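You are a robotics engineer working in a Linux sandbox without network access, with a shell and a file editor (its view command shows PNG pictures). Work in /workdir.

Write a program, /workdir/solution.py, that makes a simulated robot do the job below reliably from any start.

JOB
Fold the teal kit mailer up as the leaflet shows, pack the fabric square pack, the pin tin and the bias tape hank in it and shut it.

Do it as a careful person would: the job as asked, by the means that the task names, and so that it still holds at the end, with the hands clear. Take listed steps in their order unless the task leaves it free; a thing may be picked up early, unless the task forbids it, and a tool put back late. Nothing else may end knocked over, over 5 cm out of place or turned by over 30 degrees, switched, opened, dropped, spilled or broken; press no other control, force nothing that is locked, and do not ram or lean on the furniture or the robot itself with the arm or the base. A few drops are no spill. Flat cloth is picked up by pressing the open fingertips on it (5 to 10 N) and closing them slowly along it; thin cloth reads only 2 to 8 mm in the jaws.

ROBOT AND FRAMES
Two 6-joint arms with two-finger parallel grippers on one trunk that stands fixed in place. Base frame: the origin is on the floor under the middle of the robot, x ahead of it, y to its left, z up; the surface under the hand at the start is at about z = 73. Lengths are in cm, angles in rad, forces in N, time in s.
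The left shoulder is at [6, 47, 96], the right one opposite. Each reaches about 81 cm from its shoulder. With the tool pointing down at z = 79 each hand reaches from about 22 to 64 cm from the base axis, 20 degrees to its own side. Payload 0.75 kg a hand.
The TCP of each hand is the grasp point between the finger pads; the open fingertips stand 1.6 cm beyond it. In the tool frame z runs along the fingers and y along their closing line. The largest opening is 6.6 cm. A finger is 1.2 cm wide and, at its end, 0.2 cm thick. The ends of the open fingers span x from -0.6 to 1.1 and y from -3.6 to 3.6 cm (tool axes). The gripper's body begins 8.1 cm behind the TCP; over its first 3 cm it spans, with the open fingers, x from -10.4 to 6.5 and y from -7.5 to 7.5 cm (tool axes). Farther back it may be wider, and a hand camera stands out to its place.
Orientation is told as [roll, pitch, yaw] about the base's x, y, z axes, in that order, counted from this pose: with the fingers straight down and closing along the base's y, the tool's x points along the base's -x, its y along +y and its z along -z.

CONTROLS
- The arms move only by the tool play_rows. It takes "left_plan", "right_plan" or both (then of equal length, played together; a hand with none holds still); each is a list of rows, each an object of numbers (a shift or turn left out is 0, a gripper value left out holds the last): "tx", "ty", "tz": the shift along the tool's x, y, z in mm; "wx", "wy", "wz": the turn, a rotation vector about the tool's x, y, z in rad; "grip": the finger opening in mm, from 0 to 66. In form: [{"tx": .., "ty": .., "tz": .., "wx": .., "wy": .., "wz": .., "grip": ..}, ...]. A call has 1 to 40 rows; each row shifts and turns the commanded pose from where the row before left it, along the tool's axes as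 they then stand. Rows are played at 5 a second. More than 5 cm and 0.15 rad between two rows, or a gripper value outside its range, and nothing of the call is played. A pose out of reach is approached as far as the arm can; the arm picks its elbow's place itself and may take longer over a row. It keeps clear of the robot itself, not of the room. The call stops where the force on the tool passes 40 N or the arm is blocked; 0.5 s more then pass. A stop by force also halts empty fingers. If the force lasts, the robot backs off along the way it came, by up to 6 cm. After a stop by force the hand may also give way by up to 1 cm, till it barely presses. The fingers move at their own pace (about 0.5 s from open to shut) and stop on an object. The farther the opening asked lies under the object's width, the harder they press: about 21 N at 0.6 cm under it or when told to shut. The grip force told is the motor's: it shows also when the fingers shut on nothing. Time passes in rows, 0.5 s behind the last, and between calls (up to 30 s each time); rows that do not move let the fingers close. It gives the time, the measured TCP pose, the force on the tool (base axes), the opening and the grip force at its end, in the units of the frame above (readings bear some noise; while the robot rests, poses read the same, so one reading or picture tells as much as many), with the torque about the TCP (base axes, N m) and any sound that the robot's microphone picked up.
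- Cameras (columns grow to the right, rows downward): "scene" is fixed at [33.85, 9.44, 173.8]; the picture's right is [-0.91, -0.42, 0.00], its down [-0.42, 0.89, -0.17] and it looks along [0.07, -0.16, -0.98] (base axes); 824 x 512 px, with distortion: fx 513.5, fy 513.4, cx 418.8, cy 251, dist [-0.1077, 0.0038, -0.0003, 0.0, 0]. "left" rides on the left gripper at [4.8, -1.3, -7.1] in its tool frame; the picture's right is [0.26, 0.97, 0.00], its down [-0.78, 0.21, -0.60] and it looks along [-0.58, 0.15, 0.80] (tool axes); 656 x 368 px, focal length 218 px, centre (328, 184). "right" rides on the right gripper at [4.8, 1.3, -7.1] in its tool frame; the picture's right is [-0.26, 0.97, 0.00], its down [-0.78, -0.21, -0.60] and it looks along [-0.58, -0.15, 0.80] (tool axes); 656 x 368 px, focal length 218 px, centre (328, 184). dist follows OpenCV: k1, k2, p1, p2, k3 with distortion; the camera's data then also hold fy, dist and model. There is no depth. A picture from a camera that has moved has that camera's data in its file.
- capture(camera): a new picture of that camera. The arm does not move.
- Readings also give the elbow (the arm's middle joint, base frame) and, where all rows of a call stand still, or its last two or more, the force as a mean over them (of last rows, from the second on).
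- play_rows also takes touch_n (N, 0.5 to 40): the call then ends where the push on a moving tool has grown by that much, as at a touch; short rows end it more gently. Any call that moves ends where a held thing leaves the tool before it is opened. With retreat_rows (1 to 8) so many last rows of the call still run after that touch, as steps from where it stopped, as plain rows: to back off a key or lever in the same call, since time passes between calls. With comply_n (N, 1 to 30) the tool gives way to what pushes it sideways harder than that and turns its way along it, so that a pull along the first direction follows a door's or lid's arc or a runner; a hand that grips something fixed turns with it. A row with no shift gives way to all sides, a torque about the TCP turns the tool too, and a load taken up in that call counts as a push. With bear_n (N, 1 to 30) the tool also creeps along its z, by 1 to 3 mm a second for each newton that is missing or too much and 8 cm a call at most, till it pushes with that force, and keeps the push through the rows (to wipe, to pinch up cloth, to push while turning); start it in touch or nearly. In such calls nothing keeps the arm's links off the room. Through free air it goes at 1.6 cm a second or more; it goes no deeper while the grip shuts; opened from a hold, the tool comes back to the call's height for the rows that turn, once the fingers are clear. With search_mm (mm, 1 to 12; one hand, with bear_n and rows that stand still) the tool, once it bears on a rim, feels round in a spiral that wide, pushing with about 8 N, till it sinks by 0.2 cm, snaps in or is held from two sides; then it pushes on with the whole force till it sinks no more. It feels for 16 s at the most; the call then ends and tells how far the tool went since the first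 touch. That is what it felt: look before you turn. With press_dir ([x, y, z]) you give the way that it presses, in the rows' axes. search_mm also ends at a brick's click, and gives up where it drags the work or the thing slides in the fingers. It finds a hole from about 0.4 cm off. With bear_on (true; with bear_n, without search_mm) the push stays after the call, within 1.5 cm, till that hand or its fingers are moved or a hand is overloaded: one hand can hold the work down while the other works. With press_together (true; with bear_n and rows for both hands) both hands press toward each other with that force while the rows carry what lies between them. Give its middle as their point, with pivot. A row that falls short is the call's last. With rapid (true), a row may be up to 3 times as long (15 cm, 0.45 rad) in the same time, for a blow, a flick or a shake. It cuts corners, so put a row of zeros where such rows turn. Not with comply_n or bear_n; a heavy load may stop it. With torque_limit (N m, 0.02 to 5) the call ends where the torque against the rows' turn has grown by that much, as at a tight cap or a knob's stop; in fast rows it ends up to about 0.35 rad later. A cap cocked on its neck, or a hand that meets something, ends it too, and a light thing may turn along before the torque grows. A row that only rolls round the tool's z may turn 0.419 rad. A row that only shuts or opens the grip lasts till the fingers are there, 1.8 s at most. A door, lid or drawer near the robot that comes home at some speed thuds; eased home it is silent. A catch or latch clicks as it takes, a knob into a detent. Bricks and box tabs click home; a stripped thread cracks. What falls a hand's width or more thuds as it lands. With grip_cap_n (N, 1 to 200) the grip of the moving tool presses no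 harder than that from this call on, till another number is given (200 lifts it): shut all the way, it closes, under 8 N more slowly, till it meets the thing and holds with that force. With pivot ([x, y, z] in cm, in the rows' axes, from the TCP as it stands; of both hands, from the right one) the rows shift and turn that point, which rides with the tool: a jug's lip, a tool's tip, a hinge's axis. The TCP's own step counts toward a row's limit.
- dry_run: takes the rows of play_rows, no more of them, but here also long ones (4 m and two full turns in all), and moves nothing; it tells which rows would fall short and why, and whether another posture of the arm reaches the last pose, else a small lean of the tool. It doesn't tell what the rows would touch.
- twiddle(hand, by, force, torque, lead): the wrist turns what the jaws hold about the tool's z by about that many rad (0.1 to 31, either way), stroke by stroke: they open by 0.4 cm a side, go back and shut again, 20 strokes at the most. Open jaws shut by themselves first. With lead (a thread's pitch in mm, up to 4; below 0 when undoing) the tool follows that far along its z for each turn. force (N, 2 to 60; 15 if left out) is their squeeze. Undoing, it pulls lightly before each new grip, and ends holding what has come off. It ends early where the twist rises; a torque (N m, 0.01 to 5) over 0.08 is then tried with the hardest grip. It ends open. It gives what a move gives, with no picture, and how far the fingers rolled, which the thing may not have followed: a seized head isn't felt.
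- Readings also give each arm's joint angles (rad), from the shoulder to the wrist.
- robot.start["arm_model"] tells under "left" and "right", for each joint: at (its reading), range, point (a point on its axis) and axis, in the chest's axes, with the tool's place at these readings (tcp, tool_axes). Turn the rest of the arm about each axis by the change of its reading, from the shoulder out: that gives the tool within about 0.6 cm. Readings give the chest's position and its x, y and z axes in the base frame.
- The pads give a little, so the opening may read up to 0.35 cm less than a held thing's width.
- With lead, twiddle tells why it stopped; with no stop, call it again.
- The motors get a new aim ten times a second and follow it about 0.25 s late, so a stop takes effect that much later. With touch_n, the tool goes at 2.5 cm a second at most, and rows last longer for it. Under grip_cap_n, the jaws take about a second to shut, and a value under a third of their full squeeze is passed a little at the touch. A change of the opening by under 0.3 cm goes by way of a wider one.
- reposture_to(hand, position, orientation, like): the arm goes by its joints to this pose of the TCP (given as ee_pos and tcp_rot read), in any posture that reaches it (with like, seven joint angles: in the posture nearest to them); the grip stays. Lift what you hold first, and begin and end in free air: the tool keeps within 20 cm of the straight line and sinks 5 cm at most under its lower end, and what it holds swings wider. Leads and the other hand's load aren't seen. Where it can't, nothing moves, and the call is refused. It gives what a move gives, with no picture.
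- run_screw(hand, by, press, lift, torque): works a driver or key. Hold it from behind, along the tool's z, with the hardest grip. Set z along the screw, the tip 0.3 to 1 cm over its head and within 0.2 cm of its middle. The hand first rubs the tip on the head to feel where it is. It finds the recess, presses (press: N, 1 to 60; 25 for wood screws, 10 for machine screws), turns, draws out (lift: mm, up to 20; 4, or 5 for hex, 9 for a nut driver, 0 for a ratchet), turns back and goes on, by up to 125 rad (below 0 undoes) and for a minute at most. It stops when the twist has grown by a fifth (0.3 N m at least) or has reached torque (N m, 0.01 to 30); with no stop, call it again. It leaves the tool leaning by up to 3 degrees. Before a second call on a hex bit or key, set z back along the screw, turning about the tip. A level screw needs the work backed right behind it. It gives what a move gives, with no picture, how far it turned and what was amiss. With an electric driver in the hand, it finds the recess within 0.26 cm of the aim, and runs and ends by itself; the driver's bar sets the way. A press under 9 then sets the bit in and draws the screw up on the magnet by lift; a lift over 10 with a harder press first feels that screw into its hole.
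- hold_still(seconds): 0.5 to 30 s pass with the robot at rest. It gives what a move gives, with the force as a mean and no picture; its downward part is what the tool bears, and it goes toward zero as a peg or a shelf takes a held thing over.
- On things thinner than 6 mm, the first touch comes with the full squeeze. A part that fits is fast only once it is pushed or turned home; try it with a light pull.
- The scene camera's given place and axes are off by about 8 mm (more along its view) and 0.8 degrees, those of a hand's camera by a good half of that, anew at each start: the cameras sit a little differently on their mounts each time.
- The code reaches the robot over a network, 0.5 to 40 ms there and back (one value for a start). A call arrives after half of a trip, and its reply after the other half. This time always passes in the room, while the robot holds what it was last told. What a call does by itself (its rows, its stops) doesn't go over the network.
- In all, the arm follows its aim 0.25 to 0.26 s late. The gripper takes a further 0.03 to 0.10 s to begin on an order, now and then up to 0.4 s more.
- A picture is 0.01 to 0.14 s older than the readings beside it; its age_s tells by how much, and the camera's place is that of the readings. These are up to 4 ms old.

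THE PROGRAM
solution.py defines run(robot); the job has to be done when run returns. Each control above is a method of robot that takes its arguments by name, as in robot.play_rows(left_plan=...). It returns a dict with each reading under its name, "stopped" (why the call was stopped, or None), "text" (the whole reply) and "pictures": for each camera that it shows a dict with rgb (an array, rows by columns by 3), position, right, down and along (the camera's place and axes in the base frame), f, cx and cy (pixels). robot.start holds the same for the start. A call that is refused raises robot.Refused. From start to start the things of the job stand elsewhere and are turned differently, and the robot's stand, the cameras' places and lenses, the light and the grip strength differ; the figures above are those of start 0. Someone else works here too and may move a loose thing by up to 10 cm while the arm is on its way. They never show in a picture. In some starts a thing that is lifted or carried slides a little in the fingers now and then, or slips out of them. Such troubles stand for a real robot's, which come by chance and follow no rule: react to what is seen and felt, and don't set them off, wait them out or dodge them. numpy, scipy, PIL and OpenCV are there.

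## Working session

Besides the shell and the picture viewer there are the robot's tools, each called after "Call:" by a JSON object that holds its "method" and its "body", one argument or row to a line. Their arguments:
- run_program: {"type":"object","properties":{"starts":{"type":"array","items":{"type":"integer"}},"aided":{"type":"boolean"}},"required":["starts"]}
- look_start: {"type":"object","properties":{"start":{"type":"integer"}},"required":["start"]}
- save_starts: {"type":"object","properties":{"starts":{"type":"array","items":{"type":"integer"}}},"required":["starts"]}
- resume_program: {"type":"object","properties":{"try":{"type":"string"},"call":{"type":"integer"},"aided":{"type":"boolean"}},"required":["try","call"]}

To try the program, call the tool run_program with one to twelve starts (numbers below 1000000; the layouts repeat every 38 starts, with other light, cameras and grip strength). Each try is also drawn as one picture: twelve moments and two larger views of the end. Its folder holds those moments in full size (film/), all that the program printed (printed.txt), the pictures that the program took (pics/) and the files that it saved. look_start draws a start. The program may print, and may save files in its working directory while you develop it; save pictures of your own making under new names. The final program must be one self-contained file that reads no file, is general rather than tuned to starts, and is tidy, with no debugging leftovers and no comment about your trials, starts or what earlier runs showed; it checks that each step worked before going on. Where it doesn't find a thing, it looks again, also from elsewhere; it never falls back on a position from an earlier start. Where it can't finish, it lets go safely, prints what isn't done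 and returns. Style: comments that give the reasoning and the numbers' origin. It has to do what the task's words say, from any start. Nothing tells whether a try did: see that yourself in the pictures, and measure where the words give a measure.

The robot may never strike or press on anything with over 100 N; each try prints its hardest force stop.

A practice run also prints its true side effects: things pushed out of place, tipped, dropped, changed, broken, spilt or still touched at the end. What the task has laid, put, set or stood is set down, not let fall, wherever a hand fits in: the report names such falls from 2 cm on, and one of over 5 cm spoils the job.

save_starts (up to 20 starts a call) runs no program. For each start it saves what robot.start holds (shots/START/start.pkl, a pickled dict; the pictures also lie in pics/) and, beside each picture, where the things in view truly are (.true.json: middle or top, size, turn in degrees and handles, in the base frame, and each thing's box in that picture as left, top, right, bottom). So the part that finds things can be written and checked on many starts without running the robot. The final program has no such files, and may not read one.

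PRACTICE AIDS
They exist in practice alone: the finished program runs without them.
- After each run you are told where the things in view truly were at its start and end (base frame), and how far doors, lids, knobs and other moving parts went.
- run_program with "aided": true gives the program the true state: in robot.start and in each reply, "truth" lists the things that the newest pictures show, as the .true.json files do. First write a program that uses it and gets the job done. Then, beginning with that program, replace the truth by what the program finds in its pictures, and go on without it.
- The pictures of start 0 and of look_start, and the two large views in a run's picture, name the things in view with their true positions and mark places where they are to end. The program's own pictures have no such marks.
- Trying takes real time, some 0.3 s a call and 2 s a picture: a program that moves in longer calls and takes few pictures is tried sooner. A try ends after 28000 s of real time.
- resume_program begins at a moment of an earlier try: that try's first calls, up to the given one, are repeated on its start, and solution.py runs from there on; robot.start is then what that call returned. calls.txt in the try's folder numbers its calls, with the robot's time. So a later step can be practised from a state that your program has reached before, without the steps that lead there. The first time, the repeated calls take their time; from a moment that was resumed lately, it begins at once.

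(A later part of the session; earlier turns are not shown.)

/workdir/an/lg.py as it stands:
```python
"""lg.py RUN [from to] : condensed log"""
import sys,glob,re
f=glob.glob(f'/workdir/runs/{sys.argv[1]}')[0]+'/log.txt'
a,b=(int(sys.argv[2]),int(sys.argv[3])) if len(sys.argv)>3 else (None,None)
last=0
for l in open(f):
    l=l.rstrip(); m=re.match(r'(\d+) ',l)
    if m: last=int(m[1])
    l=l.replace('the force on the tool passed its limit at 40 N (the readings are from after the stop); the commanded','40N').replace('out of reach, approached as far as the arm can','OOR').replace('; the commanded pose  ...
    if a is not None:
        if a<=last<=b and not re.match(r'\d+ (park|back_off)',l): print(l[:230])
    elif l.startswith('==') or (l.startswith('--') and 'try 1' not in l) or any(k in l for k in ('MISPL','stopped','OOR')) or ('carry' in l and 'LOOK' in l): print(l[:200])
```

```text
start 124: the program ran to its end; ended at 1314 s after 515 calls; force stops 0; side effects: none; picture: runs/084_start124/film.png
truly, at the start (base frame, cm): teal kit mailer middle [26.9, -12.0, 73.1], turned -95.0 degrees; fabric square pack middle [32.0, 16.8, 74.2], turned -27.0 degrees; teal kit mailer inside top [27.3, -12.1, 73.3], turned -95.0 degrees; pin tin middle [36.3, 23.4, 74.2], turned -36.0 degrees; bias tape hank middle [39.5, 30.2, 74.2], turned -28.0 degrees; notions tray middle [35.8, 23.3, 73.6], turned -31.0 degrees; teal kit mailer back wall middle [35.7, -12.8, 73.1], turned to -0.0 degrees (shut 90.0, open 0.0); teal kit mailer left back ear middle [36.6, -1.3, 73.1], turned to 0.0 degrees (shut 90.0, open 0.0); teal kit mailer lid middle [44.3, -13.6, 73.1], turned to -0.0 degrees (shut 90.0, open 0.0); teal kit mailer left inner wall middle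 [28.6, 7.3, 73.1], turned to 0.0 degrees (shut 90.0, open 0.0); teal kit mailer left outer wall middle [28.0, 0.4, 73.1], turned to -0.0 degrees (shut 90.0, open 0.0); teal kit mailer right back ear middle [34.5, -24.2, 73.1], turned to 0.0 degrees (shut 90.0, open 0.0); teal kit mailer left lid wing middle [45.3, -3.1, 73.1], turned to 0.0 degrees (shut 90.0, open 0.0); teal kit mailer left wall top middle [28.3, 3.9, 73.1], turned to 0.0 degrees (shut 90.0, open 0.0); teal kit mailer right outer wall middle [25.8, -24.5, 73.1], turned to -0.0 degrees (shut 90.0, open 0.0); teal kit mailer front wall middle [18.2, -11.2, 73.1], turned to 0.0 degrees (shut 90.0, open 0.0)
truly, at the end (base frame, cm): teal kit mailer middle [35.2, -4.2, 73.2], turned -103.0 degrees; mailer flap middle [37.4, -40.5, 75.5], turned to -0.0 degrees (shut 0.0, open 135.0); notions tray middle [35.6, 22.8, 73.6], turned -30.0 degrees; padded mailer middle [51.1, -49.3, 73.7], turned 58.0 degrees; teal kit mailer right wall top middle [33.1, -13.0, 79.5], turned to 80.6 degrees (shut 90.0, open 0.0); teal kit mailer right outer wall middle [33.1, -13.3, 76.3], turned to 89.6 degrees (shut 90.0, open 0.0); teal kit mailer right inner wall middle [33.2, -12.6, 76.5], turned to 98.6 degrees (shut 90.0, open 0.0); teal kit mailer lid middle [35.3, -4.2, 79.2], turned to 91.2 degrees (shut 90.0, open 0.0); teal kit mailer left wall top middle [37.3, 4.5, 79.4], turned to 95.0 degrees (shut 90.0, open 0.0); teal kit mailer left front ear middle [34.2, 5.3, 76.2], turned to 89.5 degrees (shut 90.0, open 0.0); teal kit mailer back wall middle [40.7, -5.5, 76.3], turned to 91.2 degrees (shut 90.0, open 0.0); teal kit mailer left outer wall middle [37.4, 4.9, 76.3], turned to 89.6 degrees (shut 90.0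, open 0.0)
truly, parts that move: teal kit mailer back wall turns from 90 (shut) to 0 (open) degrees: -0 at the start, -0.1 to 91.2 on the way, 91.2 at the end; teal kit mailer left back ear turns from 90 (shut) to 0 (open) degrees: 0 at the start, -6.7 to 137 on the way, 89.5 at the end; teal kit mailer lid turns from 90 (shut) to 0 (open) degrees: -0 at the start, -7.4 to 91.3 on the way, 91.2 at the end; teal kit mailer left inner wall turns from 90 (shut) to 0 (open) degrees: 0 at the start, -5.3 to 109.3 on the way, 85.3 at the end; teal kit mailer left outer wall turns from 90 (shut) to 0 (open) degrees: -0 at the start, -1.9 to 90.4 on the way, 89.6 at the end; teal kit mailer right back ear turns from 90 (shut) to 0 (open) degrees: 0 at the start, -2.2 to 132.1 on the way, 89.5 at the end; teal kit mailer left lid wing turns from 90 (shut) to 0 (open) degrees: 0 at the start, -1.4 to 95.3 on the way, 88 at the end; teal kit mailer left wall top turns from 90 (shut) to 0 (open) degrees: 0 at the start, -3.5 to 98.1 on the way, 95 at the end
 0 1x2 2x2 3x2 4 5x2 6 7 8 9 10 11 12 13 14 15 16 17 18 19 20 21x3 DONE

start 128: the program ran to its end; ended at 1369 s after 563 calls; force stops 0; side effects: none; picture: runs/084_start128/film.png
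truly, at the start (base frame, cm): teal kit mailer middle [38.6, -18.4, 73.1], turned -89.0 degrees; fabric square pack middle [64.0, 12.5, 74.2], turned 110.0 degrees; teal kit mailer inside top [39.0, -18.4, 73.3], turned -89.0 degrees; pin tin middle [56.4, 10.7, 74.2], turned 101.0 degrees; bias tape hank middle [49.4, 7.9, 74.2], turned 109.0 degrees; teal kit mailer left inner wall middle [38.3, 1.0, 73.1], turned to 0.0 degrees (shut 90.0, open 0.0); teal kit mailer left wall top middle [38.3, -2.4, 73.1], turned to 0.0 degrees (shut 90.0, open 0.0); teal kit mailer left outer wall middle [38.4, -5.9, 73.1], turned to -0.0 degrees (shut 90.0, open 0.0); notions tray middle [56.8, 10.4, 73.6], turned 106.0 degrees; teal kit mailer left back ear middle [47.1, -6.8, 73.1], turned to 0.0 degrees (shut 90.0, open 0.0); teal kit mailer right outer wall middle [38.9, -30.9, 73.1], turned to -0.0 degrees (shut 90.0, open 0.0); teal kit mailer right front ear middle [30.2, -30.1, 73.1], turned to -0.0 degrees (shut 90.0, open 0.0); teal kit mailer left front ear middle [29.8, -7.1, 73.1], turned to -0.0 degrees (shut 90.0, open 0.0); teal kit mailer right wall top middle [38.9, -34.4, 73.1], turned to 0.0 degrees (shut 90.0, open 0.0); teal kit mailer front wall middle [29.9, -18.6, 73.1], turned to 0.0 degrees (shut 90.0, open 0.0); teal kit mailer right back ear middle [47.5, -29.8, 73.1], turned to 0.0 degrees (shut 90.0, open 0.0)
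truly, at the end (base frame, cm): teal kit mailer middle [36.8, -1.9, 73.1], turned -91.0 degrees; fabric square pack middle [37.9, 2.8, 74.1], turned 177.0 degrees; teal kit mailer inside top [37.2, -1.9, 73.3], turned -91.0 degrees; pin tin middle [37.8, -3.2, 74.1], turned 179.0 degrees; bias tape hank middle [49.5, 7.8, 74.2], turned 109.0 degrees; mailer flap middle [52.8, -50.5, 75.5], turned to -0.0 degrees (shut 0.0, open 135.0); teal kit mailer right lid wing middle [42.7, -12.5, 85.0], turned to 3.6 degrees (shut 90.0, open 0.0); teal kit mailer right wall top middle [36.7, -10.9, 79.5], turned to 80.5 degrees (shut 90.0, open 0.0); teal kit mailer right outer wall middle [36.7, -11.2, 76.3], turned to 89.6 degrees (shut 90.0, open 0.0); teal kit mailer right inner wall middle [36.7, -10.5, 76.5], turned to 98.7 degrees (shut 90.0, open 0.0); teal kit mailer left lid wing middle [43.2, 8.6, 85.0], turned to -0.2 degrees (shut 90.0, open 0.0); teal kit mailer right back ear middle [39.9, -10.9, 76.3], turned to 89.5 degrees (shut 90.0, open 0.0); teal kit mailer left wall top middle [36.9, 7.2, 79.5], turned to 80.3 degrees (shut 90.0, open 0.0); teal kit mailer left outer wall middle [36.9, 7.5, 76.3], turned to 89.6 degrees (shut 90.0, open 0.0); teal kit mailer left inner wall middle [36.9, 6.8, 76.5], turned to 98.9 degrees (shut 90.0, open 0.0); teal kit mailer tuck flap middle [43.4, -1.9, 93.2], turned to 0.2 degrees (shut 90.0, open 0.0)
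truly, parts that move: teal kit mailer left inner wall turns from 90 (shut) to 0 (open) degrees: 0 at the start, -3 to 112.3 on the way, 98.9 at the end; teal kit mailer left wall top turns from 90 (shut) to 0 (open) degrees: 0 at the start, -3.5 to 98.2 on the way, 80.3 at the end; teal kit mailer left outer wall turns from 90 (shut) to 0 (open) degrees: -0 at the start, -4.2 to 90.5 on the way, 89.6 at the end; teal kit mailer left back ear turns from 90 (shut) to 0 (open) degrees: 0 at the start, -5.4 to 138 on the way, 89.5 at the end; teal kit mailer right outer wall turns from 90 (shut) to 0 (open) degrees: -0 at the start, -0.1 to 90.4 on the way, 89.6 at the end; teal kit mailer right front ear turns from 90 (shut) to 0 (open) degrees: -0 at the start, -26.8 to 141.2 on the way, 89.5 at the end; teal kit mailer left front ear turns from 90 (shut) to 0 (open) degrees: -0 at the start, -26.8 to 143.8 on the way, 89.5 at the end; teal kit mailer right wall top turns from 90 (shut) to 0 (open) degrees: 0 at the start, -3.4 to 97.7 on the way, 80.5 at the end
Setback: the bias tape hank is not to be seen
Setback: the bias tape hank is not to be seen
Setback: the bias tape hank is not to be seen
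Setback: the bias tape hank is not to be seen
Setback: the bias tape hank is not to be seen
Setback: the bias tape hank is not to be seen
Setback: the bias tape hank is not to be seen
Setback: the bias tape hank is not to be seen
Setback: the bias tape hank is not to be seen
Setback: the bias tape hank is not to be seen
 0 1x2 2x2 3x2 4 5x2 6 7 8 9 10 11 12 13 14 15 16 17 18 19 20x10 NOT DONE pack the bias tape hank

start 130: the program ran to its end; ended at 1295 s after 489 calls; force stops 0; side effects: none; picture: runs/084_start130/film.png
truly, at the start (base frame, cm): teal kit mailer middle [33.5, -4.7, 73.1], turned -87.0 degrees; fabric square pack middle [61.9, 16.8, 74.2], turned 91.0 degrees; teal kit mailer inside top [33.9, -4.6, 73.3], turned -87.0 degrees; pin tin middle [54.1, 17.6, 74.2], turned 82.0 degrees; bias tape hank middle [46.6, 17.3, 74.2], turned 90.0 degrees; teal kit mailer left inner wall middle [32.4, 14.7, 73.1], turned to 0.0 degrees (shut 90.0, open 0.0); teal kit mailer left wall top middle [32.6, 11.3, 73.1], turned to 0.0 degrees (shut 90.0, open 0.0); teal kit mailer left outer wall middle [32.8, 7.8, 73.1], turned to -0.0 degrees (shut 90.0, open 0.0); teal kit mailer front wall middle [24.7, -5.1, 73.1], turned to 0.0 degrees (shut 90.0, open 0.0); teal kit mailer left back ear middle [41.5, 7.3, 73.1], turned to 0.0 degrees (shut 90.0, open 0.0); teal kit mailer right front ear middle [25.5, -16.6, 73.1], turned to -0.0 degrees (shut 90.0, open 0.0); teal kit mailer right outer wall middle [34.2, -17.1, 73.1], turned to -0.0 degrees (shut 90.0, open 0.0); notions tray middle [54.4, 17.2, 73.6], turned 87.0 degrees; teal kit mailer right wall top middle [34.4, -20.6, 73.1], turned to 0.0 degrees (shut 90.0, open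 0.0); teal kit mailer left front ear middle [24.2, 6.3, 73.1], turned to -0.0 degrees (shut 90.0, open 0.0); teal kit mailer left lid wing middle [50.4, 6.8, 73.1], turned to 0.0 degrees (shut 90.0, open 0.0)
truly, at the end (base frame, cm): teal kit mailer middle [36.8, -2.9, 73.2], turned -80.0 degrees; padded mailer middle [56.7, -47.8, 73.7], turned -87.0 degrees; teal kit mailer right wall top middle [38.4, -11.8, 79.5], turned to 80.6 degrees (shut 90.0, open 0.0); teal kit mailer right outer wall middle [38.4, -12.1, 76.3], turned to 89.6 degrees (shut 90.0, open 0.0); teal kit mailer right inner wall middle [38.3, -11.4, 76.5], turned to 98.6 degrees (shut 90.0, open 0.0); teal kit mailer left wall top middle [35.3, 6.0, 79.4], turned to 95.0 degrees (shut 90.0, open 0.0); teal kit mailer left outer wall middle [35.2, 6.3, 76.3], turned to 89.6 degrees (shut 90.0, open 0.0); teal kit mailer left inner wall middle [35.3, 5.6, 76.3], turned to 85.1 degrees (shut 90.0, open 0.0); notions tray middle [54.4, 17.2, 73.6], turned 87.0 degrees; teal kit mailer left lid wing middle [35.5, 5.2, 76.9], turned to 88.2 degrees (shut 90.0, open 0.0); teal kit mailer front wall middle [31.2, -3.9, 76.3], turned to 89.1 degrees (shut 90.0, open 0.0); teal kit mailer tuck flap middle [31.5, -3.9, 76.2], turned to 88.4 degrees (shut 90.0, open 0.0)
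truly, parts that move: teal kit mailer left inner wall turns from 90 (shut) to 0 (open) degrees: 0 at the start, -6.5 to 112 on the way, 85.1 at the end; teal kit mailer left wall top turns from 90 (shut) to 0 (open) degrees: 0 at the start, -3.6 to 98.2 on the way, 95 at the end; teal kit mailer left outer wall turns from 90 (shut) to 0 (open) degrees: -0 at the start, -3.7 to 90.5 on the way, 89.6 at the end; teal kit mailer front wall turns from 90 (shut) to 0 (open) degrees: 0 at the start, 0 to 148.2 on the way, 89.1 at the end; teal kit mailer left back ear turns from 90 (shut) to 0 (open) degrees: 0 at the start, -6.5 to 136 on the way, 89.5 at the end; teal kit mailer right front ear turns from 90 (shut) to 0 (open) degrees: -0 at the start, -27.8 to 143.5 on the way, 89.5 at the end; teal kit mailer right outer wall turns from 90 (shut) to 0 (open) degrees: -0 at the start, -0.1 to 90.4 on the way, 89.6 at the end; teal kit mailer right wall top turns from 90 (shut) to 0 (open) degrees: 0 at the start, -3.5 to 98.4 on the way, 80.6 at the end
 0(3pose1.5,0.7,-0.0) 1x2 2x2 3x2 4 5x2 6 7x2 8 9 10 11 12 13 14 15 16 17 18 19 20 21x3 DONE

start 133: the program ran to its end; ended at 1358 s after 514 calls; force stops 0; side effects: none; picture: runs/084_start133/film.png
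truly, at the start (base frame, cm): teal kit mailer middle [28.0, -14.3, 73.1], turned -96.0 degrees; fabric square pack middle [41.0, 12.9, 74.2], turned -112.0 degrees; teal kit mailer inside top [28.4, -14.4, 73.3], turned -96.0 degrees; pin tin middle [47.9, 9.1, 74.2], turned -121.0 degrees; bias tape hank middle [54.9, 6.5, 74.2], turned -113.0 degrees; teal kit mailer back wall middle [36.8, -15.3, 73.1], turned to -0.0 degrees (shut 90.0, open 0.0); teal kit mailer left inner wall middle [30.1, 5.0, 73.1], turned to 0.0 degrees (shut 90.0, open 0.0); teal kit mailer left back ear middle [37.9, -3.8, 73.1], turned to 0.0 degrees (shut 90.0, open 0.0); teal kit mailer left outer wall middle [29.4, -1.9, 73.1], turned to -0.0 degrees (shut 90.0, open 0.0); teal kit mailer lid middle [45.4, -16.2, 73.1], turned to -0.0 degrees (shut 90.0, open 0.0); teal kit mailer left wall top middle [29.7, 1.6, 73.1], turned to 0.0 degrees (shut 90.0, open 0.0); teal kit mailer right back ear middle [35.5, -26.7, 73.1], turned to 0.0 degrees (shut 90.0, open 0.0); teal kit mailer front wall middle [19.3, -13.4, 73.1], turned to 0.0 degrees (shut 90.0, open 0.0); teal kit mailer right outer wall middle [26.7, -26.8, 73.1], turned to -0.0 degrees (shut 90.0, open 0.0); teal kit mailer left lid wing middle [46.5, -5.7, 73.1], turned to 0.0 degrees (shut 90.0, open 0.0); notions tray middle [47.8, 9.6, 73.6], turned -116.0 degrees
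truly, at the end (base frame, cm): padded mailer middle [41.2, -51.7, 73.7], turned -85.0 degrees; teal kit mailer right wall top middle [35.8, -16.3, 79.5], turned to 80.2 degrees (shut 90.0, open 0.0); teal kit mailer right outer wall middle [35.8, -16.6, 76.3], turned to 89.6 degrees (shut 90.0, open 0.0); teal kit mailer right inner wall middle [35.8, -15.9, 76.5], turned to 99.0 degrees (shut 90.0, open 0.0); teal kit mailer right lid wing middle [36.0, -15.5, 76.9], turned to 89.0 degrees (shut 90.0, open 0.0); mailer flap middle [57.4, -50.2, 75.5], turned to -0.0 degrees (shut 0.0, open 135.0); teal kit mailer lid middle [36.7, -7.3, 79.2], turned to 91.2 degrees (shut 90.0, open 0.0); teal kit mailer front wall middle [31.0, -6.8, 76.3], turned to 89.0 degrees (shut 90.0, open 0.0); teal kit mailer tuck flap middle [31.3, -6.8, 76.2], turned to 88.4 degrees (shut 90.0, open 0.0); teal kit mailer back wall middle [42.2, -7.9, 76.3], turned to 91.2 degrees (shut 90.0, open 0.0)
truly, parts that move: teal kit mailer back wall turns from 90 (shut) to 0 (open) degrees: -0 at the start, -0.1 to 91.2 on the way, 91.2 at the end; teal kit mailer left inner wall turns from 90 (shut) to 0 (open) degrees: 0 at the start, -3.9 to 110.8 on the way, 84.7 at the end; teal kit mailer left back ear turns from 90 (shut) to 0 (open) degrees: 0 at the start, -6.7 to 139.7 on the way, 89.5 at the end; teal kit mailer left outer wall turns from 90 (shut) to 0 (open) degrees: -0 at the start, -2.3 to 90.4 on the way, 89.6 at the end; teal kit mailer lid turns from 90 (shut) to 0 (open) degrees: -0 at the start, -7.8 to 91.2 on the way, 91.2 at the end; teal kit mailer left wall top turns from 90 (shut) to 0 (open) degrees: 0 at the start, -3.6 to 98.9 on the way, 95 at the end; teal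 kit mailer right back ear turns from 90 (shut) to 0 (open) degrees: 0 at the start, -1.1 to 134.6 on the way, 89.5 at the end; teal kit mailer front wall turns from 90 (shut) to 0 (open) degrees: 0 at the start, 0 to 147.1 on the way, 89 at the end
 0(3pose1.4,-1.1,-0.5) 1x2 2x2 3x2 4 5x2 6 7 8 9 10 11 12 13(283reach) 14 15 16 17 18 19 20 21x3 DONE

start 137: the program ran to its end; ended at 1250 s after 473 calls; force stops 0; side effects: none; picture: runs/084_start137/film.png
truly, at the start (base frame, cm): teal kit mailer middle [27.0, -15.4, 73.1], turned -88.0 degrees; fabric square pack middle [54.1, 12.3, 74.2], turned 47.0 degrees; teal kit mailer inside top [27.4, -15.4, 73.3], turned -88.0 degrees; pin tin middle [49.1, 18.3, 74.2], turned 38.0 degrees; bias tape hank middle [43.4, 23.3, 74.2], turned 46.0 degrees; teal kit mailer back wall middle [35.8, -15.2, 73.1], turned to -0.0 degrees (shut 90.0, open 0.0); teal kit mailer left back ear middle [35.4, -3.7, 73.1], turned to 0.0 degrees (shut 90.0, open 0.0); teal kit mailer lid middle [44.5, -14.9, 73.1], turned to -0.0 degrees (shut 90.0, open 0.0); teal kit mailer left outer wall middle [26.7, -2.9, 73.1], turned to -0.0 degrees (shut 90.0, open 0.0); teal kit mailer left lid wing middle [44.2, -4.4, 73.1], turned to 0.0 degrees (shut 90.0, open 0.0); teal kit mailer left inner wall middle [26.5, 4.0, 73.1], turned to 0.0 degrees (shut 90.0, open 0.0); teal kit mailer left wall top middle [26.6, 0.6, 73.1], turned to 0.0 degrees (shut 90.0, open 0.0); teal kit mailer right back ear middle [36.0, -26.7, 73.1], turned to 0.0 degrees (shut 90.0, open 0.0); teal kit mailer front wall middle [18.3, -15.7, 73.1], turned to 0.0 degrees (shut 90.0, open 0.0); teal kit mailer right outer wall middle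 [27.4, -27.9, 73.1], turned to -0.0 degrees (shut 90.0, open 0.0); notions tray middle [49.0, 17.8, 73.6], turned 43.0 degrees
truly, at the end (base frame, cm): padded mailer middle [51.0, -47.3, 73.7], turned -85.0 degrees; teal kit mailer right wall top middle [33.9, -13.5, 79.5], turned to 80.6 degrees (shut 90.0, open 0.0); teal kit mailer right outer wall middle [33.8, -13.8, 76.3], turned to 89.6 degrees (shut 90.0, open 0.0); teal kit mailer right inner wall middle [33.9, -13.1, 76.5], turned to 98.7 degrees (shut 90.0, open 0.0); notions tray middle [48.7, 18.5, 73.6], turned 45.0 degrees; teal kit mailer lid middle [35.1, -4.6, 79.2], turned to 91.2 degrees (shut 90.0, open 0.0); teal kit mailer left wall top middle [36.4, 4.4, 79.4], turned to 95.0 degrees (shut 90.0, open 0.0); teal kit mailer left front ear middle [33.2, 4.8, 76.2], turned to 89.5 degrees (shut 90.0, open 0.0); teal kit mailer left outer wall middle [36.4, 4.7, 76.3], turned to 89.6 degrees (shut 90.0, open 0.0); teal kit mailer front wall middle [29.5, -3.7, 76.3], turned to 89.1 degrees (shut 90.0, open 0.0); teal kit mailer tuck flap middle [29.8, -3.8, 76.2], turned to 88.4 degrees (shut 90.0, open 0.0); mailer flap middle [67.3, -45.8, 75.5], turned to -0.0 degrees (shut 0.0, open 135.0); teal kit mailer back wall middle [40.7, -5.3, 76.3], turned to 91.2 degrees (shut 90.0, open 0.0); teal kit mailer left inner wall middle [36.3, 4.0, 76.3], turned to 85.0 degrees (shut 90.0, open 0.0); teal kit mailer left lid wing middle [36.4, 3.6, 76.9], turned to 88.3 degrees (shut 90.0, open 0.0)
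truly, parts that move: teal kit mailer back wall turns from 90 (shut) to 0 (open) degrees: -0 at the start, -0.1 to 92.4 on the way, 91.2 at the end; teal kit mailer left back ear turns from 90 (shut) to 0 (open) degrees: 0 at the start, -6.7 to 139.3 on the way, 89.5 at the end; teal kit mailer lid turns from 90 (shut) to 0 (open) degrees: -0 at the start, -10.6 to 91.2 on the way, 91.2 at the end; teal kit mailer left outer wall turns from 90 (shut) to 0 (open) degrees: -0 at the start, -1.9 to 90.5 on the way, 89.6 at the end; teal kit mailer left lid wing turns from 90 (shut) to 0 (open) degrees: 0 at the start, 0 to 95.4 on the way, 88.3 at the end; teal kit mailer left inner wall turns from 90 (shut) to 0 (open) degrees: 0 at the start, -4.2 to 112.2 on the way, 85 at the end; teal kit mailer left wall top turns from 90 (shut) to 0 (open) degrees: 0 at the start, -3.5 to 98 on the way, 95 at the end; teal kit mailer right back ear turns from 90 (shut) to 0 (open) degrees: 0 at the start, -2.1 to 136.7 on the way, 89.5 at the end
 0 1x2 2x2 3x2 4 5x2 6 7 8 9 10 11 12 13 14 15 16 17 18 19 20 21x3 DONE

start 138: the program ran to its end; ended at 1434 s after 573 calls; force stops 3, the hardest at 48 N; side effects: none; picture: runs/084_start138/film.png
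truly, at the start (base frame, cm): teal kit mailer middle [31.9, -24.2, 73.1], turned -72.0 degrees; fabric square pack middle [33.6, 18.6, 74.2], turned -129.0 degrees; teal kit mailer inside top [32.3, -24.1, 73.3], turned -72.0 degrees; pin tin middle [39.0, 13.0, 74.2], turned -138.0 degrees; bias tape hank middle [44.9, 8.4, 74.2], turned -130.0 degrees; teal kit mailer right lid wing middle [51.8, -28.7, 73.1], turned to 0.0 degrees (shut 90.0, open 0.0); teal kit mailer right back ear middle [43.8, -32.4, 73.1], turned to 0.0 degrees (shut 90.0, open 0.0); teal kit mailer back wall middle [40.3, -21.4, 73.1], turned to -0.0 degrees (shut 90.0, open 0.0); teal kit mailer lid middle [48.5, -18.7, 73.1], turned to -0.0 degrees (shut 90.0, open 0.0); teal kit mailer right outer wall middle [35.9, -36.1, 73.1], turned to -0.0 degrees (shut 90.0, open 0.0); teal kit mailer right wall top middle [37.0, -39.4, 73.1], turned to 0.0 degrees (shut 90.0, open 0.0); teal kit mailer tuck flap middle [56.3, -16.1, 73.1], turned to -0.0 degrees (shut 90.0, open 0.0); teal kit mailer right inner wall middle [38.0, -42.6, 73.1], turned to 0.0 degrees (shut 90.0, open 0.0); teal kit mailer left lid wing middle [45.2, -8.7, 73.1], turned to 0.0 degrees (shut 90.0, open 0.0); teal kit mailer left back ear middle [36.5, -10.6, 73.1], turned to 0.0 degrees (shut 90.0, open 0.0); teal kit mailer right front ear middle [27.3, -37.8, 73.1], turned to -0.0 degrees (shut 90.0, open 0.0)
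truly, at the end (base frame, cm): teal kit mailer middle [43.8, -11.1, 73.2], turned -85.0 degrees; fabric square pack middle [43.6, -6.1, 74.2], turned 6.0 degrees; teal kit mailer inside top [44.2, -11.1, 73.3], turned -85.0 degrees; pin tin middle [44.2, -11.0, 74.1], turned -173.0 degrees; bias tape hank middle [44.3, -16.1, 74.1], turned -178.0 degrees; teal kit mailer right lid wing middle [46.1, -19.6, 83.8], turned to 78.4 degrees (shut 90.0, open 0.0); teal kit mailer right wall top middle [44.6, -20.1, 79.5], turned to 84.4 degrees (shut 90.0, open 0.0); teal kit mailer right outer wall middle [44.6, -20.4, 76.3], turned to 89.6 degrees (shut 90.0, open 0.0); teal kit mailer right inner wall middle [44.6, -19.7, 76.4], turned to 94.9 degrees (shut 90.0, open 0.0); teal kit mailer tuck flap middle [42.8, -11.2, 90.1], turned to 60.5 degrees (shut 90.0, open 0.0); teal kit mailer front wall middle [38.2, -11.6, 76.3], turned to 89.5 degrees (shut 90.0, open 0.0); teal kit mailer lid middle [47.5, -10.8, 84.6], turned to 21.3 degrees (shut 90.0, open 0.0); notions tray middle [39.8, 12.8, 73.6], turned -133.0 degrees; padded mailer middle [58.4, -57.5, 73.7], turned -101.0 degrees
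truly, parts that move: teal kit mailer right lid wing turns from 90 (shut) to 0 (open) degrees: 0 at the start, -12.2 to 94.8 on the way, 78.4 at the end; teal kit mailer right back ear turns from 90 (shut) to 0 (open) degrees: 0 at the start, -1.2 to 133.6 on the way, 89.5 at the end; teal kit mailer back wall turns from 90 (shut) to 0 (open) degrees: -0 at the start, -0.1 to 91.2 on the way, 89.6 at the end; teal kit mailer lid turns from 90 (shut) to 0 (open) degrees: -0 at the start, -9.7 to 42.6 on the way, 21.3 at the end; teal kit mailer right outer wall turns from 90 (shut) to 0 (open) degrees: -0 at the start, -0.1 to 90.4 on the way, 89.6 at the end; teal kit mailer right wall top turns from 90 (shut) to 0 (open) degrees: 0 at the start, -3.5 to 98.1 on the way, 84.4 at the end; teal kit mailer tuck flap turns from 90 (shut) to 0 (open) degrees: -0 at the start, -0 to 95 on the way, 60.5 at the end; teal kit mailer right inner wall turns from 90 (shut) to 0 (open) degrees: 0 at the start, -3.4 to 110.5 on the way, 94.9 at the end
Setback: stopped in row 1 (left hand): the force on the tool passed its limit at 40 N (the readings are from after the stop); the commanded pose is now the measured one
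Setback: the mailer has moved
Setback: stopped in row 15 (right hand): the force on the tool passed its limit at 40 N (the readings are from after the stop); the commanded pose is now the measured one
Setback: stopped in row 3 (right hand): the force on the tool passed its limit at 48 N (the readings are from after the stop); the commanded pose is now the measured one
Setback: the mailer has moved
 0(3pose0.5,1.9,0.6) 1x2 2x2 3x2 4 5x2 6 7 8 9 10 11 12 13 14 15 16 17 18 19 20x2 21x4(486pose1.4,-0.1,-1.0 490pose1.5,-0.1,-0.7) DONE

start 141: the program ran to its end; ended at 1346 s after 516 calls; force stops 0; side effects: none; picture: runs/084_start141/film.png
truly, at the start (base frame, cm): teal kit mailer middle [29.3, -9.2, 73.1], turned -92.0 degrees; fabric square pack middle [44.1, 24.1, 74.2], turned 102.0 degrees; teal kit mailer inside top [29.7, -9.3, 73.3], turned -92.0 degrees; pin tin middle [36.4, 23.4, 74.2], turned 93.0 degrees; bias tape hank middle [29.0, 21.8, 74.2], turned 101.0 degrees; notions tray middle [36.7, 23.1, 73.6], turned 98.0 degrees; teal kit mailer back wall middle [38.1, -9.5, 73.1], turned to -0.0 degrees (shut 90.0, open 0.0); teal kit mailer left back ear middle [38.3, 2.0, 73.1], turned to 0.0 degrees (shut 90.0, open 0.0); teal kit mailer right back ear middle [37.6, -21.0, 73.1], turned to 0.0 degrees (shut 90.0, open 0.0); teal kit mailer front wall middle [20.5, -9.0, 73.1], turned to 0.0 degrees (shut 90.0, open 0.0); teal kit mailer left outer wall middle [29.6, 3.3, 73.1], turned to -0.0 degrees (shut 90.0, open 0.0); teal kit mailer lid middle [46.7, -9.7, 73.1], turned to -0.0 degrees (shut 90.0, open 0.0); teal kit mailer right outer wall middle [29.0, -21.7, 73.1], turned to -0.0 degrees (shut 90.0, open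 0.0); teal kit mailer left inner wall middle [29.8, 10.2, 73.1], turned to 0.0 degrees (shut 90.0, open 0.0); teal kit mailer left wall top middle [29.7, 6.7, 73.1], turned to 0.0 degrees (shut 90.0, open 0.0); teal kit mailer right wall top middle [28.9, -25.2, 73.1], turned to 0.0 degrees (shut 90.0, open 0.0)
truly, at the end (base frame, cm): mailer flap middle [37.1, -43.7, 75.5], turned to -0.0 degrees (shut 0.0, open 135.0); notions tray middle [36.3, 22.9, 73.6], turned 98.0 degrees; padded mailer middle [52.8, -48.1, 73.7], turned 74.0 degrees; teal kit mailer right wall top middle [32.7, -12.8, 79.5], turned to 81.2 degrees (shut 90.0, open 0.0); teal kit mailer right outer wall middle [32.7, -13.1, 76.3], turned to 89.6 degrees (shut 90.0, open 0.0); teal kit mailer right inner wall middle [32.8, -12.5, 76.5], turned to 98.0 degrees (shut 90.0, open 0.0); teal kit mailer left wall top middle [36.5, 4.8, 79.4], turned to 95.0 degrees (shut 90.0, open 0.0); teal kit mailer left front ear middle [33.4, 5.5, 76.2], turned to 89.5 degrees (shut 90.0, open 0.0); teal kit mailer left outer wall middle [36.6, 5.1, 76.3], turned to 89.6 degrees (shut 90.0, open 0.0); teal kit mailer lid middle [34.6, -4.0, 79.2], turned to 91.2 degrees (shut 90.0, open 0.0); teal kit mailer left inner wall middle [36.4, 4.5, 76.3], turned to 84.5 degrees (shut 90.0, open 0.0); teal kit mailer left lid wing middle [36.4, 4.1, 76.9], turned to 88.8 degrees (shut 90.0, open 0.0)
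truly, parts that move: teal kit mailer back wall turns from 90 (shut) to 0 (open) degrees: -0 at the start, -0.1 to 91.2 on the way, 91.2 at the end; teal kit mailer left back ear turns from 90 (shut) to 0 (open) degrees: 0 at the start, -6.7 to 135.9 on the way, 89.5 at the end; teal kit mailer right back ear turns from 90 (shut) to 0 (open) degrees: 0 at the start, -6.7 to 132.8 on the way, 89.5 at the end; teal kit mailer front wall turns from 90 (shut) to 0 (open) degrees: 0 at the start, 0 to 147.1 on the way, 88.9 at the end; teal kit mailer left outer wall turns from 90 (shut) to 0 (open) degrees: -0 at the start, -3.7 to 90.4 on the way, 89.6 at the end; teal kit mailer lid turns from 90 (shut) to 0 (open) degrees: -0 at the start, -9.9 to 91.2 on the way, 91.2 at the end; teal kit mailer right outer wall turns from 90 (shut) to 0 (open) degrees: -0 at the start, -0.2 to 90.4 on the way, 89.6 at the end; teal kit mailer left inner wall turns from 90 (shut) to 0 (open) degrees: 0 at the start, -6.3 to 112 on the way, 84.5 at the end
 0(3pose1.4,1.4,0.7 5pose0.9,1.5,1.0) 1x2 2x2 3x2 4 5x2 6 7x2 8 9 10 11 12 13(293reach) 14 15 16 17 18 19 20 21x4 DONE

start 143: the program ran to its end; ended at 1287 s after 508 calls; force stops 1, the hardest at 40 N; side effects: none; picture: runs/084_start143/film.png
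truly, at the start (base frame, cm): teal kit mailer middle [33.6, -18.4, 73.1], turned -95.0 degrees; fabric square pack middle [42.9, 10.5, 74.2], turned 15.0 degrees; teal kit mailer inside top [34.0, -18.5, 73.3], turned -95.0 degrees; pin tin middle [41.8, 18.2, 74.2], turned 6.0 degrees; bias tape hank middle [39.6, 25.4, 74.2], turned 14.0 degrees; teal kit mailer front wall middle [24.9, -17.7, 73.1], turned to 0.0 degrees (shut 90.0, open 0.0); teal kit mailer left outer wall middle [34.7, -6.0, 73.1], turned to -0.0 degrees (shut 90.0, open 0.0); teal kit mailer left front ear middle [26.0, -6.2, 73.1], turned to -0.0 degrees (shut 90.0, open 0.0); teal kit mailer back wall middle [42.4, -19.2, 73.1], turned to -0.0 degrees (shut 90.0, open 0.0); teal kit mailer left wall top middle [35.0, -2.5, 73.1], turned to 0.0 degrees (shut 90.0, open 0.0); teal kit mailer left back ear middle [43.3, -7.7, 73.1], turned to 0.0 degrees (shut 90.0, open 0.0); teal kit mailer left inner wall middle [35.3, 0.9, 73.1], turned to 0.0 degrees (shut 90.0, open 0.0); teal kit mailer right outer wall middle [32.5, -30.9, 73.1], turned to -0.0 degrees (shut 90.0, open 0.0); teal kit mailer right front ear middle [24.0, -29.1, 73.1], turned to -0.0 degrees (shut 90.0, open 0.0); teal kit mailer right back ear middle [41.2, -30.6, 73.1], turned to 0.0 degrees (shut 90.0, open 0.0); teal kit mailer lid middle [51.0, -20.0, 73.1], turned to -0.0 degrees (shut 90.0, open 0.0)
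truly, at the end (base frame, cm): teal kit mailer middle [33.3, -7.6, 73.1], turned -108.0 degrees; fabric square pack middle [35.8, -2.3, 74.1], turned 163.0 degrees; teal kit mailer inside top [33.7, -7.7, 73.3], turned -108.0 degrees; pin tin middle [35.3, -7.0, 74.1], turned -17.0 degrees; bias tape hank middle [32.8, -12.5, 74.1], turned 161.0 degrees; teal kit mailer right lid wing middle [32.4, -17.3, 84.3], turned to 54.5 degrees (shut 90.0, open 0.0); teal kit mailer right wall top middle [30.4, -16.1, 79.5], turned to 82.5 degrees (shut 90.0, open 0.0); teal kit mailer right outer wall middle [30.3, -16.5, 76.3], turned to 89.6 degrees (shut 90.0, open 0.0); teal kit mailer right inner wall middle [30.6, -15.8, 76.4], turned to 96.8 degrees (shut 90.0, open 0.0); teal kit mailer tuck flap middle [33.4, -7.6, 91.3], turned to 47.7 degrees (shut 90.0, open 0.0); teal kit mailer lid middle [37.1, -8.9, 84.7], turned to 14.4 degrees (shut 90.0, open 0.0); notions tray middle [41.7, 18.8, 73.6], turned 7.0 degrees; teal kit mailer back wall middle [38.6, -9.3, 76.3], turned to 91.1 degrees (shut 90.0, open 0.0); mailer flap middle [62.3, -37.1, 75.5], turned to -0.0 degrees (shut 0.0, open 135.0); teal kit mailer front wall middle [27.9, -5.8, 76.3], turned to 89.8 degrees (shut 90.0, open 0.0); padded mailer middle [62.0, -53.4, 73.7], turned -1.0 degrees
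truly, parts that move: teal kit mailer front wall turns from 90 (shut) to 0 (open) degrees: 0 at the start, 0 to 147.9 on the way, 89.8 at the end; teal kit mailer left outer wall turns from 90 (shut) to 0 (open) degrees: -0 at the start, -2.7 to 90.4 on the way, 89.6 at the end; teal kit mailer left front ear turns from 90 (shut) to 0 (open) degrees: -0 at the start, -27.6 to 142.1 on the way, 89.5 at the end; teal kit mailer back wall turns from 90 (shut) to 0 (open) degrees: -0 at the start, -0.5 to 91.2 on the way, 91.1 at the end; teal kit mailer left wall top turns from 90 (shut) to 0 (open) degrees: 0 at the start, -3.5 to 98.1 on the way, 94.8 at the end; teal kit mailer left back ear turns from 90 (shut) to 0 (open) degrees: 0 at the start, -7.1 to 136.2 on the way, 89.5 at the end; teal kit mailer left inner wall turns from 90 (shut) to 0 (open) degrees: 0 at the start, -6.3 to 108.2 on the way, 84.6 at the end; teal kit mailer right outer wall turns from 90 (shut) to 0 (open) degrees: -0 at the start, -1.3 to 90.4 on the way, 89.6 at the end
Setback: stopped in row 2 (right hand): the force on the tool passed its limit at 40 N (the readings are from after the stop); the commanded pose is now the measured one
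 0 1x2 2x2 3x2 4 5x2 6 7 8 9 10 11 12 13 14 15 16 17(370pose1.5,-0.4,-0.4) 18 19 20 21x3(441pose1.4,-0.7,-0.7) DONE

start 148: the program ran to its end; ended at 1254 s after 488 calls; force stops 0; side effects: none; picture: runs/084_start148/film.png
truly, at the start (base frame, cm): teal kit mailer middle [36.7, -13.9, 73.1], turned -93.0 degrees; fabric square pack middle [41.4, 16.6, 74.2], turned 25.0 degrees; teal kit mailer inside top [37.1, -13.9, 73.3], turned -93.0 degrees; pin tin middle [39.0, 24.0, 74.2], turned 16.0 degrees; bias tape hank middle [35.6, 30.8, 74.2], turned 24.0 degrees; notions tray middle [38.7, 23.6, 73.6], turned 21.0 degrees; teal kit mailer front wall middle [28.0, -13.3, 73.1], turned to 0.0 degrees (shut 90.0, open 0.0); teal kit mailer left outer wall middle [37.4, -1.4, 73.1], turned to -0.0 degrees (shut 90.0, open 0.0); teal kit mailer left front ear middle [28.7, -1.9, 73.1], turned to -0.0 degrees (shut 90.0, open 0.0); teal kit mailer back wall middle [45.5, -14.4, 73.1], turned to -0.0 degrees (shut 90.0, open 0.0); teal kit mailer left wall top middle [37.6, 2.1, 73.1], turned to 0.0 degrees (shut 90.0, open 0.0); teal kit mailer left back ear middle [46.0, -2.9, 73.1], turned to 0.0 degrees (shut 90.0, open 0.0); teal kit mailer left inner wall middle [37.8, 5.5, 73.1], turned to 0.0 degrees (shut 90.0, open 0.0); teal kit mailer right outer wall middle [36.0, -26.3, 73.1], turned to -0.0 degrees (shut 90.0, open 0.0); teal kit mailer right front ear middle [27.4, -24.8, 73.1], turned to -0.0 degrees (shut 90.0, open 0.0); teal kit mailer right back ear middle [44.7, -25.8, 73.1], turned to 0.0 degrees (shut 90.0, open 0.0)
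truly, at the end (base frame, cm): notions tray middle [39.2, 22.2, 73.6], turned 21.0 degrees; teal kit mailer right wall top middle [33.4, -13.3, 79.5], turned to 80.3 degrees (shut 90.0, open 0.0); teal kit mailer right outer wall middle [33.3, -13.6, 76.3], turned to 89.6 degrees (shut 90.0, open 0.0); teal kit mailer right inner wall middle [33.6, -13.0, 76.5], turned to 99.0 degrees (shut 90.0, open 0.0); padded mailer middle [62.2, -49.8, 73.7], turned 175.0 degrees; teal kit mailer lid middle [36.7, -4.9, 79.2], turned to 91.2 degrees (shut 90.0, open 0.0); teal kit mailer back wall middle [41.9, -6.9, 76.3], turned to 91.2 degrees (shut 90.0, open 0.0); teal kit mailer tuck flap middle [31.6, -3.0, 76.2], turned to 88.4 degrees (shut 90.0, open 0.0); teal kit mailer front wall middle [31.3, -2.9, 76.3], turned to 89.1 degrees (shut 90.0, open 0.0); mailer flap middle [60.8, -66.1, 75.5], turned to -0.0 degrees (shut 0.0, open 135.0)
truly, parts that move: teal kit mailer front wall turns from 90 (shut) to 0 (open) degrees: 0 at the start, 0 to 144.5 on the way, 89.1 at the end; teal kit mailer left outer wall turns from 90 (shut) to 0 (open) degrees: -0 at the start, -2.5 to 90.4 on the way, 89.6 at the end; teal kit mailer left front ear turns from 90 (shut) to 0 (open) degrees: -0 at the start, -18.3 to 143.3 on the way, 89.5 at the end; teal kit mailer back wall turns from 90 (shut) to 0 (open) degrees: -0 at the start, -0.1 to 91.2 on the way, 91.2 at the end; teal kit mailer left wall top turns from 90 (shut) to 0 (open) degrees: 0 at the start, -3.5 to 98.4 on the way, 95 at the end; teal kit mailer left back ear turns from 90 (shut) to 0 (open) degrees: 0 at the start, -6.5 to 136.6 on the way, 89.5 at the end; teal kit mailer left inner wall turns from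 90 (shut) to 0 (open) degrees: 0 at the start, -2.1 to 111.8 on the way, 85 at the end; teal kit mailer right outer wall turns from 90 (shut) to 0 (open) degrees: -0 at the start, -0.2 to 90.4 on the way, 89.6 at the end
 0(3pose1.1,-1.5,-0.7) 1x2(47pose-1.3,-0.4,-1.2 55pose-1.3,-0.5,-1.6 57pose-1.4,-0.4,-1.7) 2x2 3x2(100pose-1.3,-0.5,-0.4) 4 5x2 6 7 8 9 10 11 12 13 14 15 16(328pose-1.4,-0.5,-1.6) 17 18 19 20 21x3 DONE
```

```bash
cd /workdir; ls runs | tail -n 14; python an/lg.py 084_start117 | sed -n '/shut the lid/,$p' | cut -c1-230 | head -n 150
```

```text
083_start70
083_start73
084_start117
084_start119
084_start121
084_start124
084_start128
084_start130
084_start133
084_start137
084_start138
084_start141
084_start143
084_start148
== shut the lid call 434 t 1167.1
-- try 2 call 453
-- try 3 call 469
-- try 4 call 491
-- try 5 call 503
-- try 6 call 515
-- try 7 call 527
-- try 8 call 539
-- try 9 call 551
```

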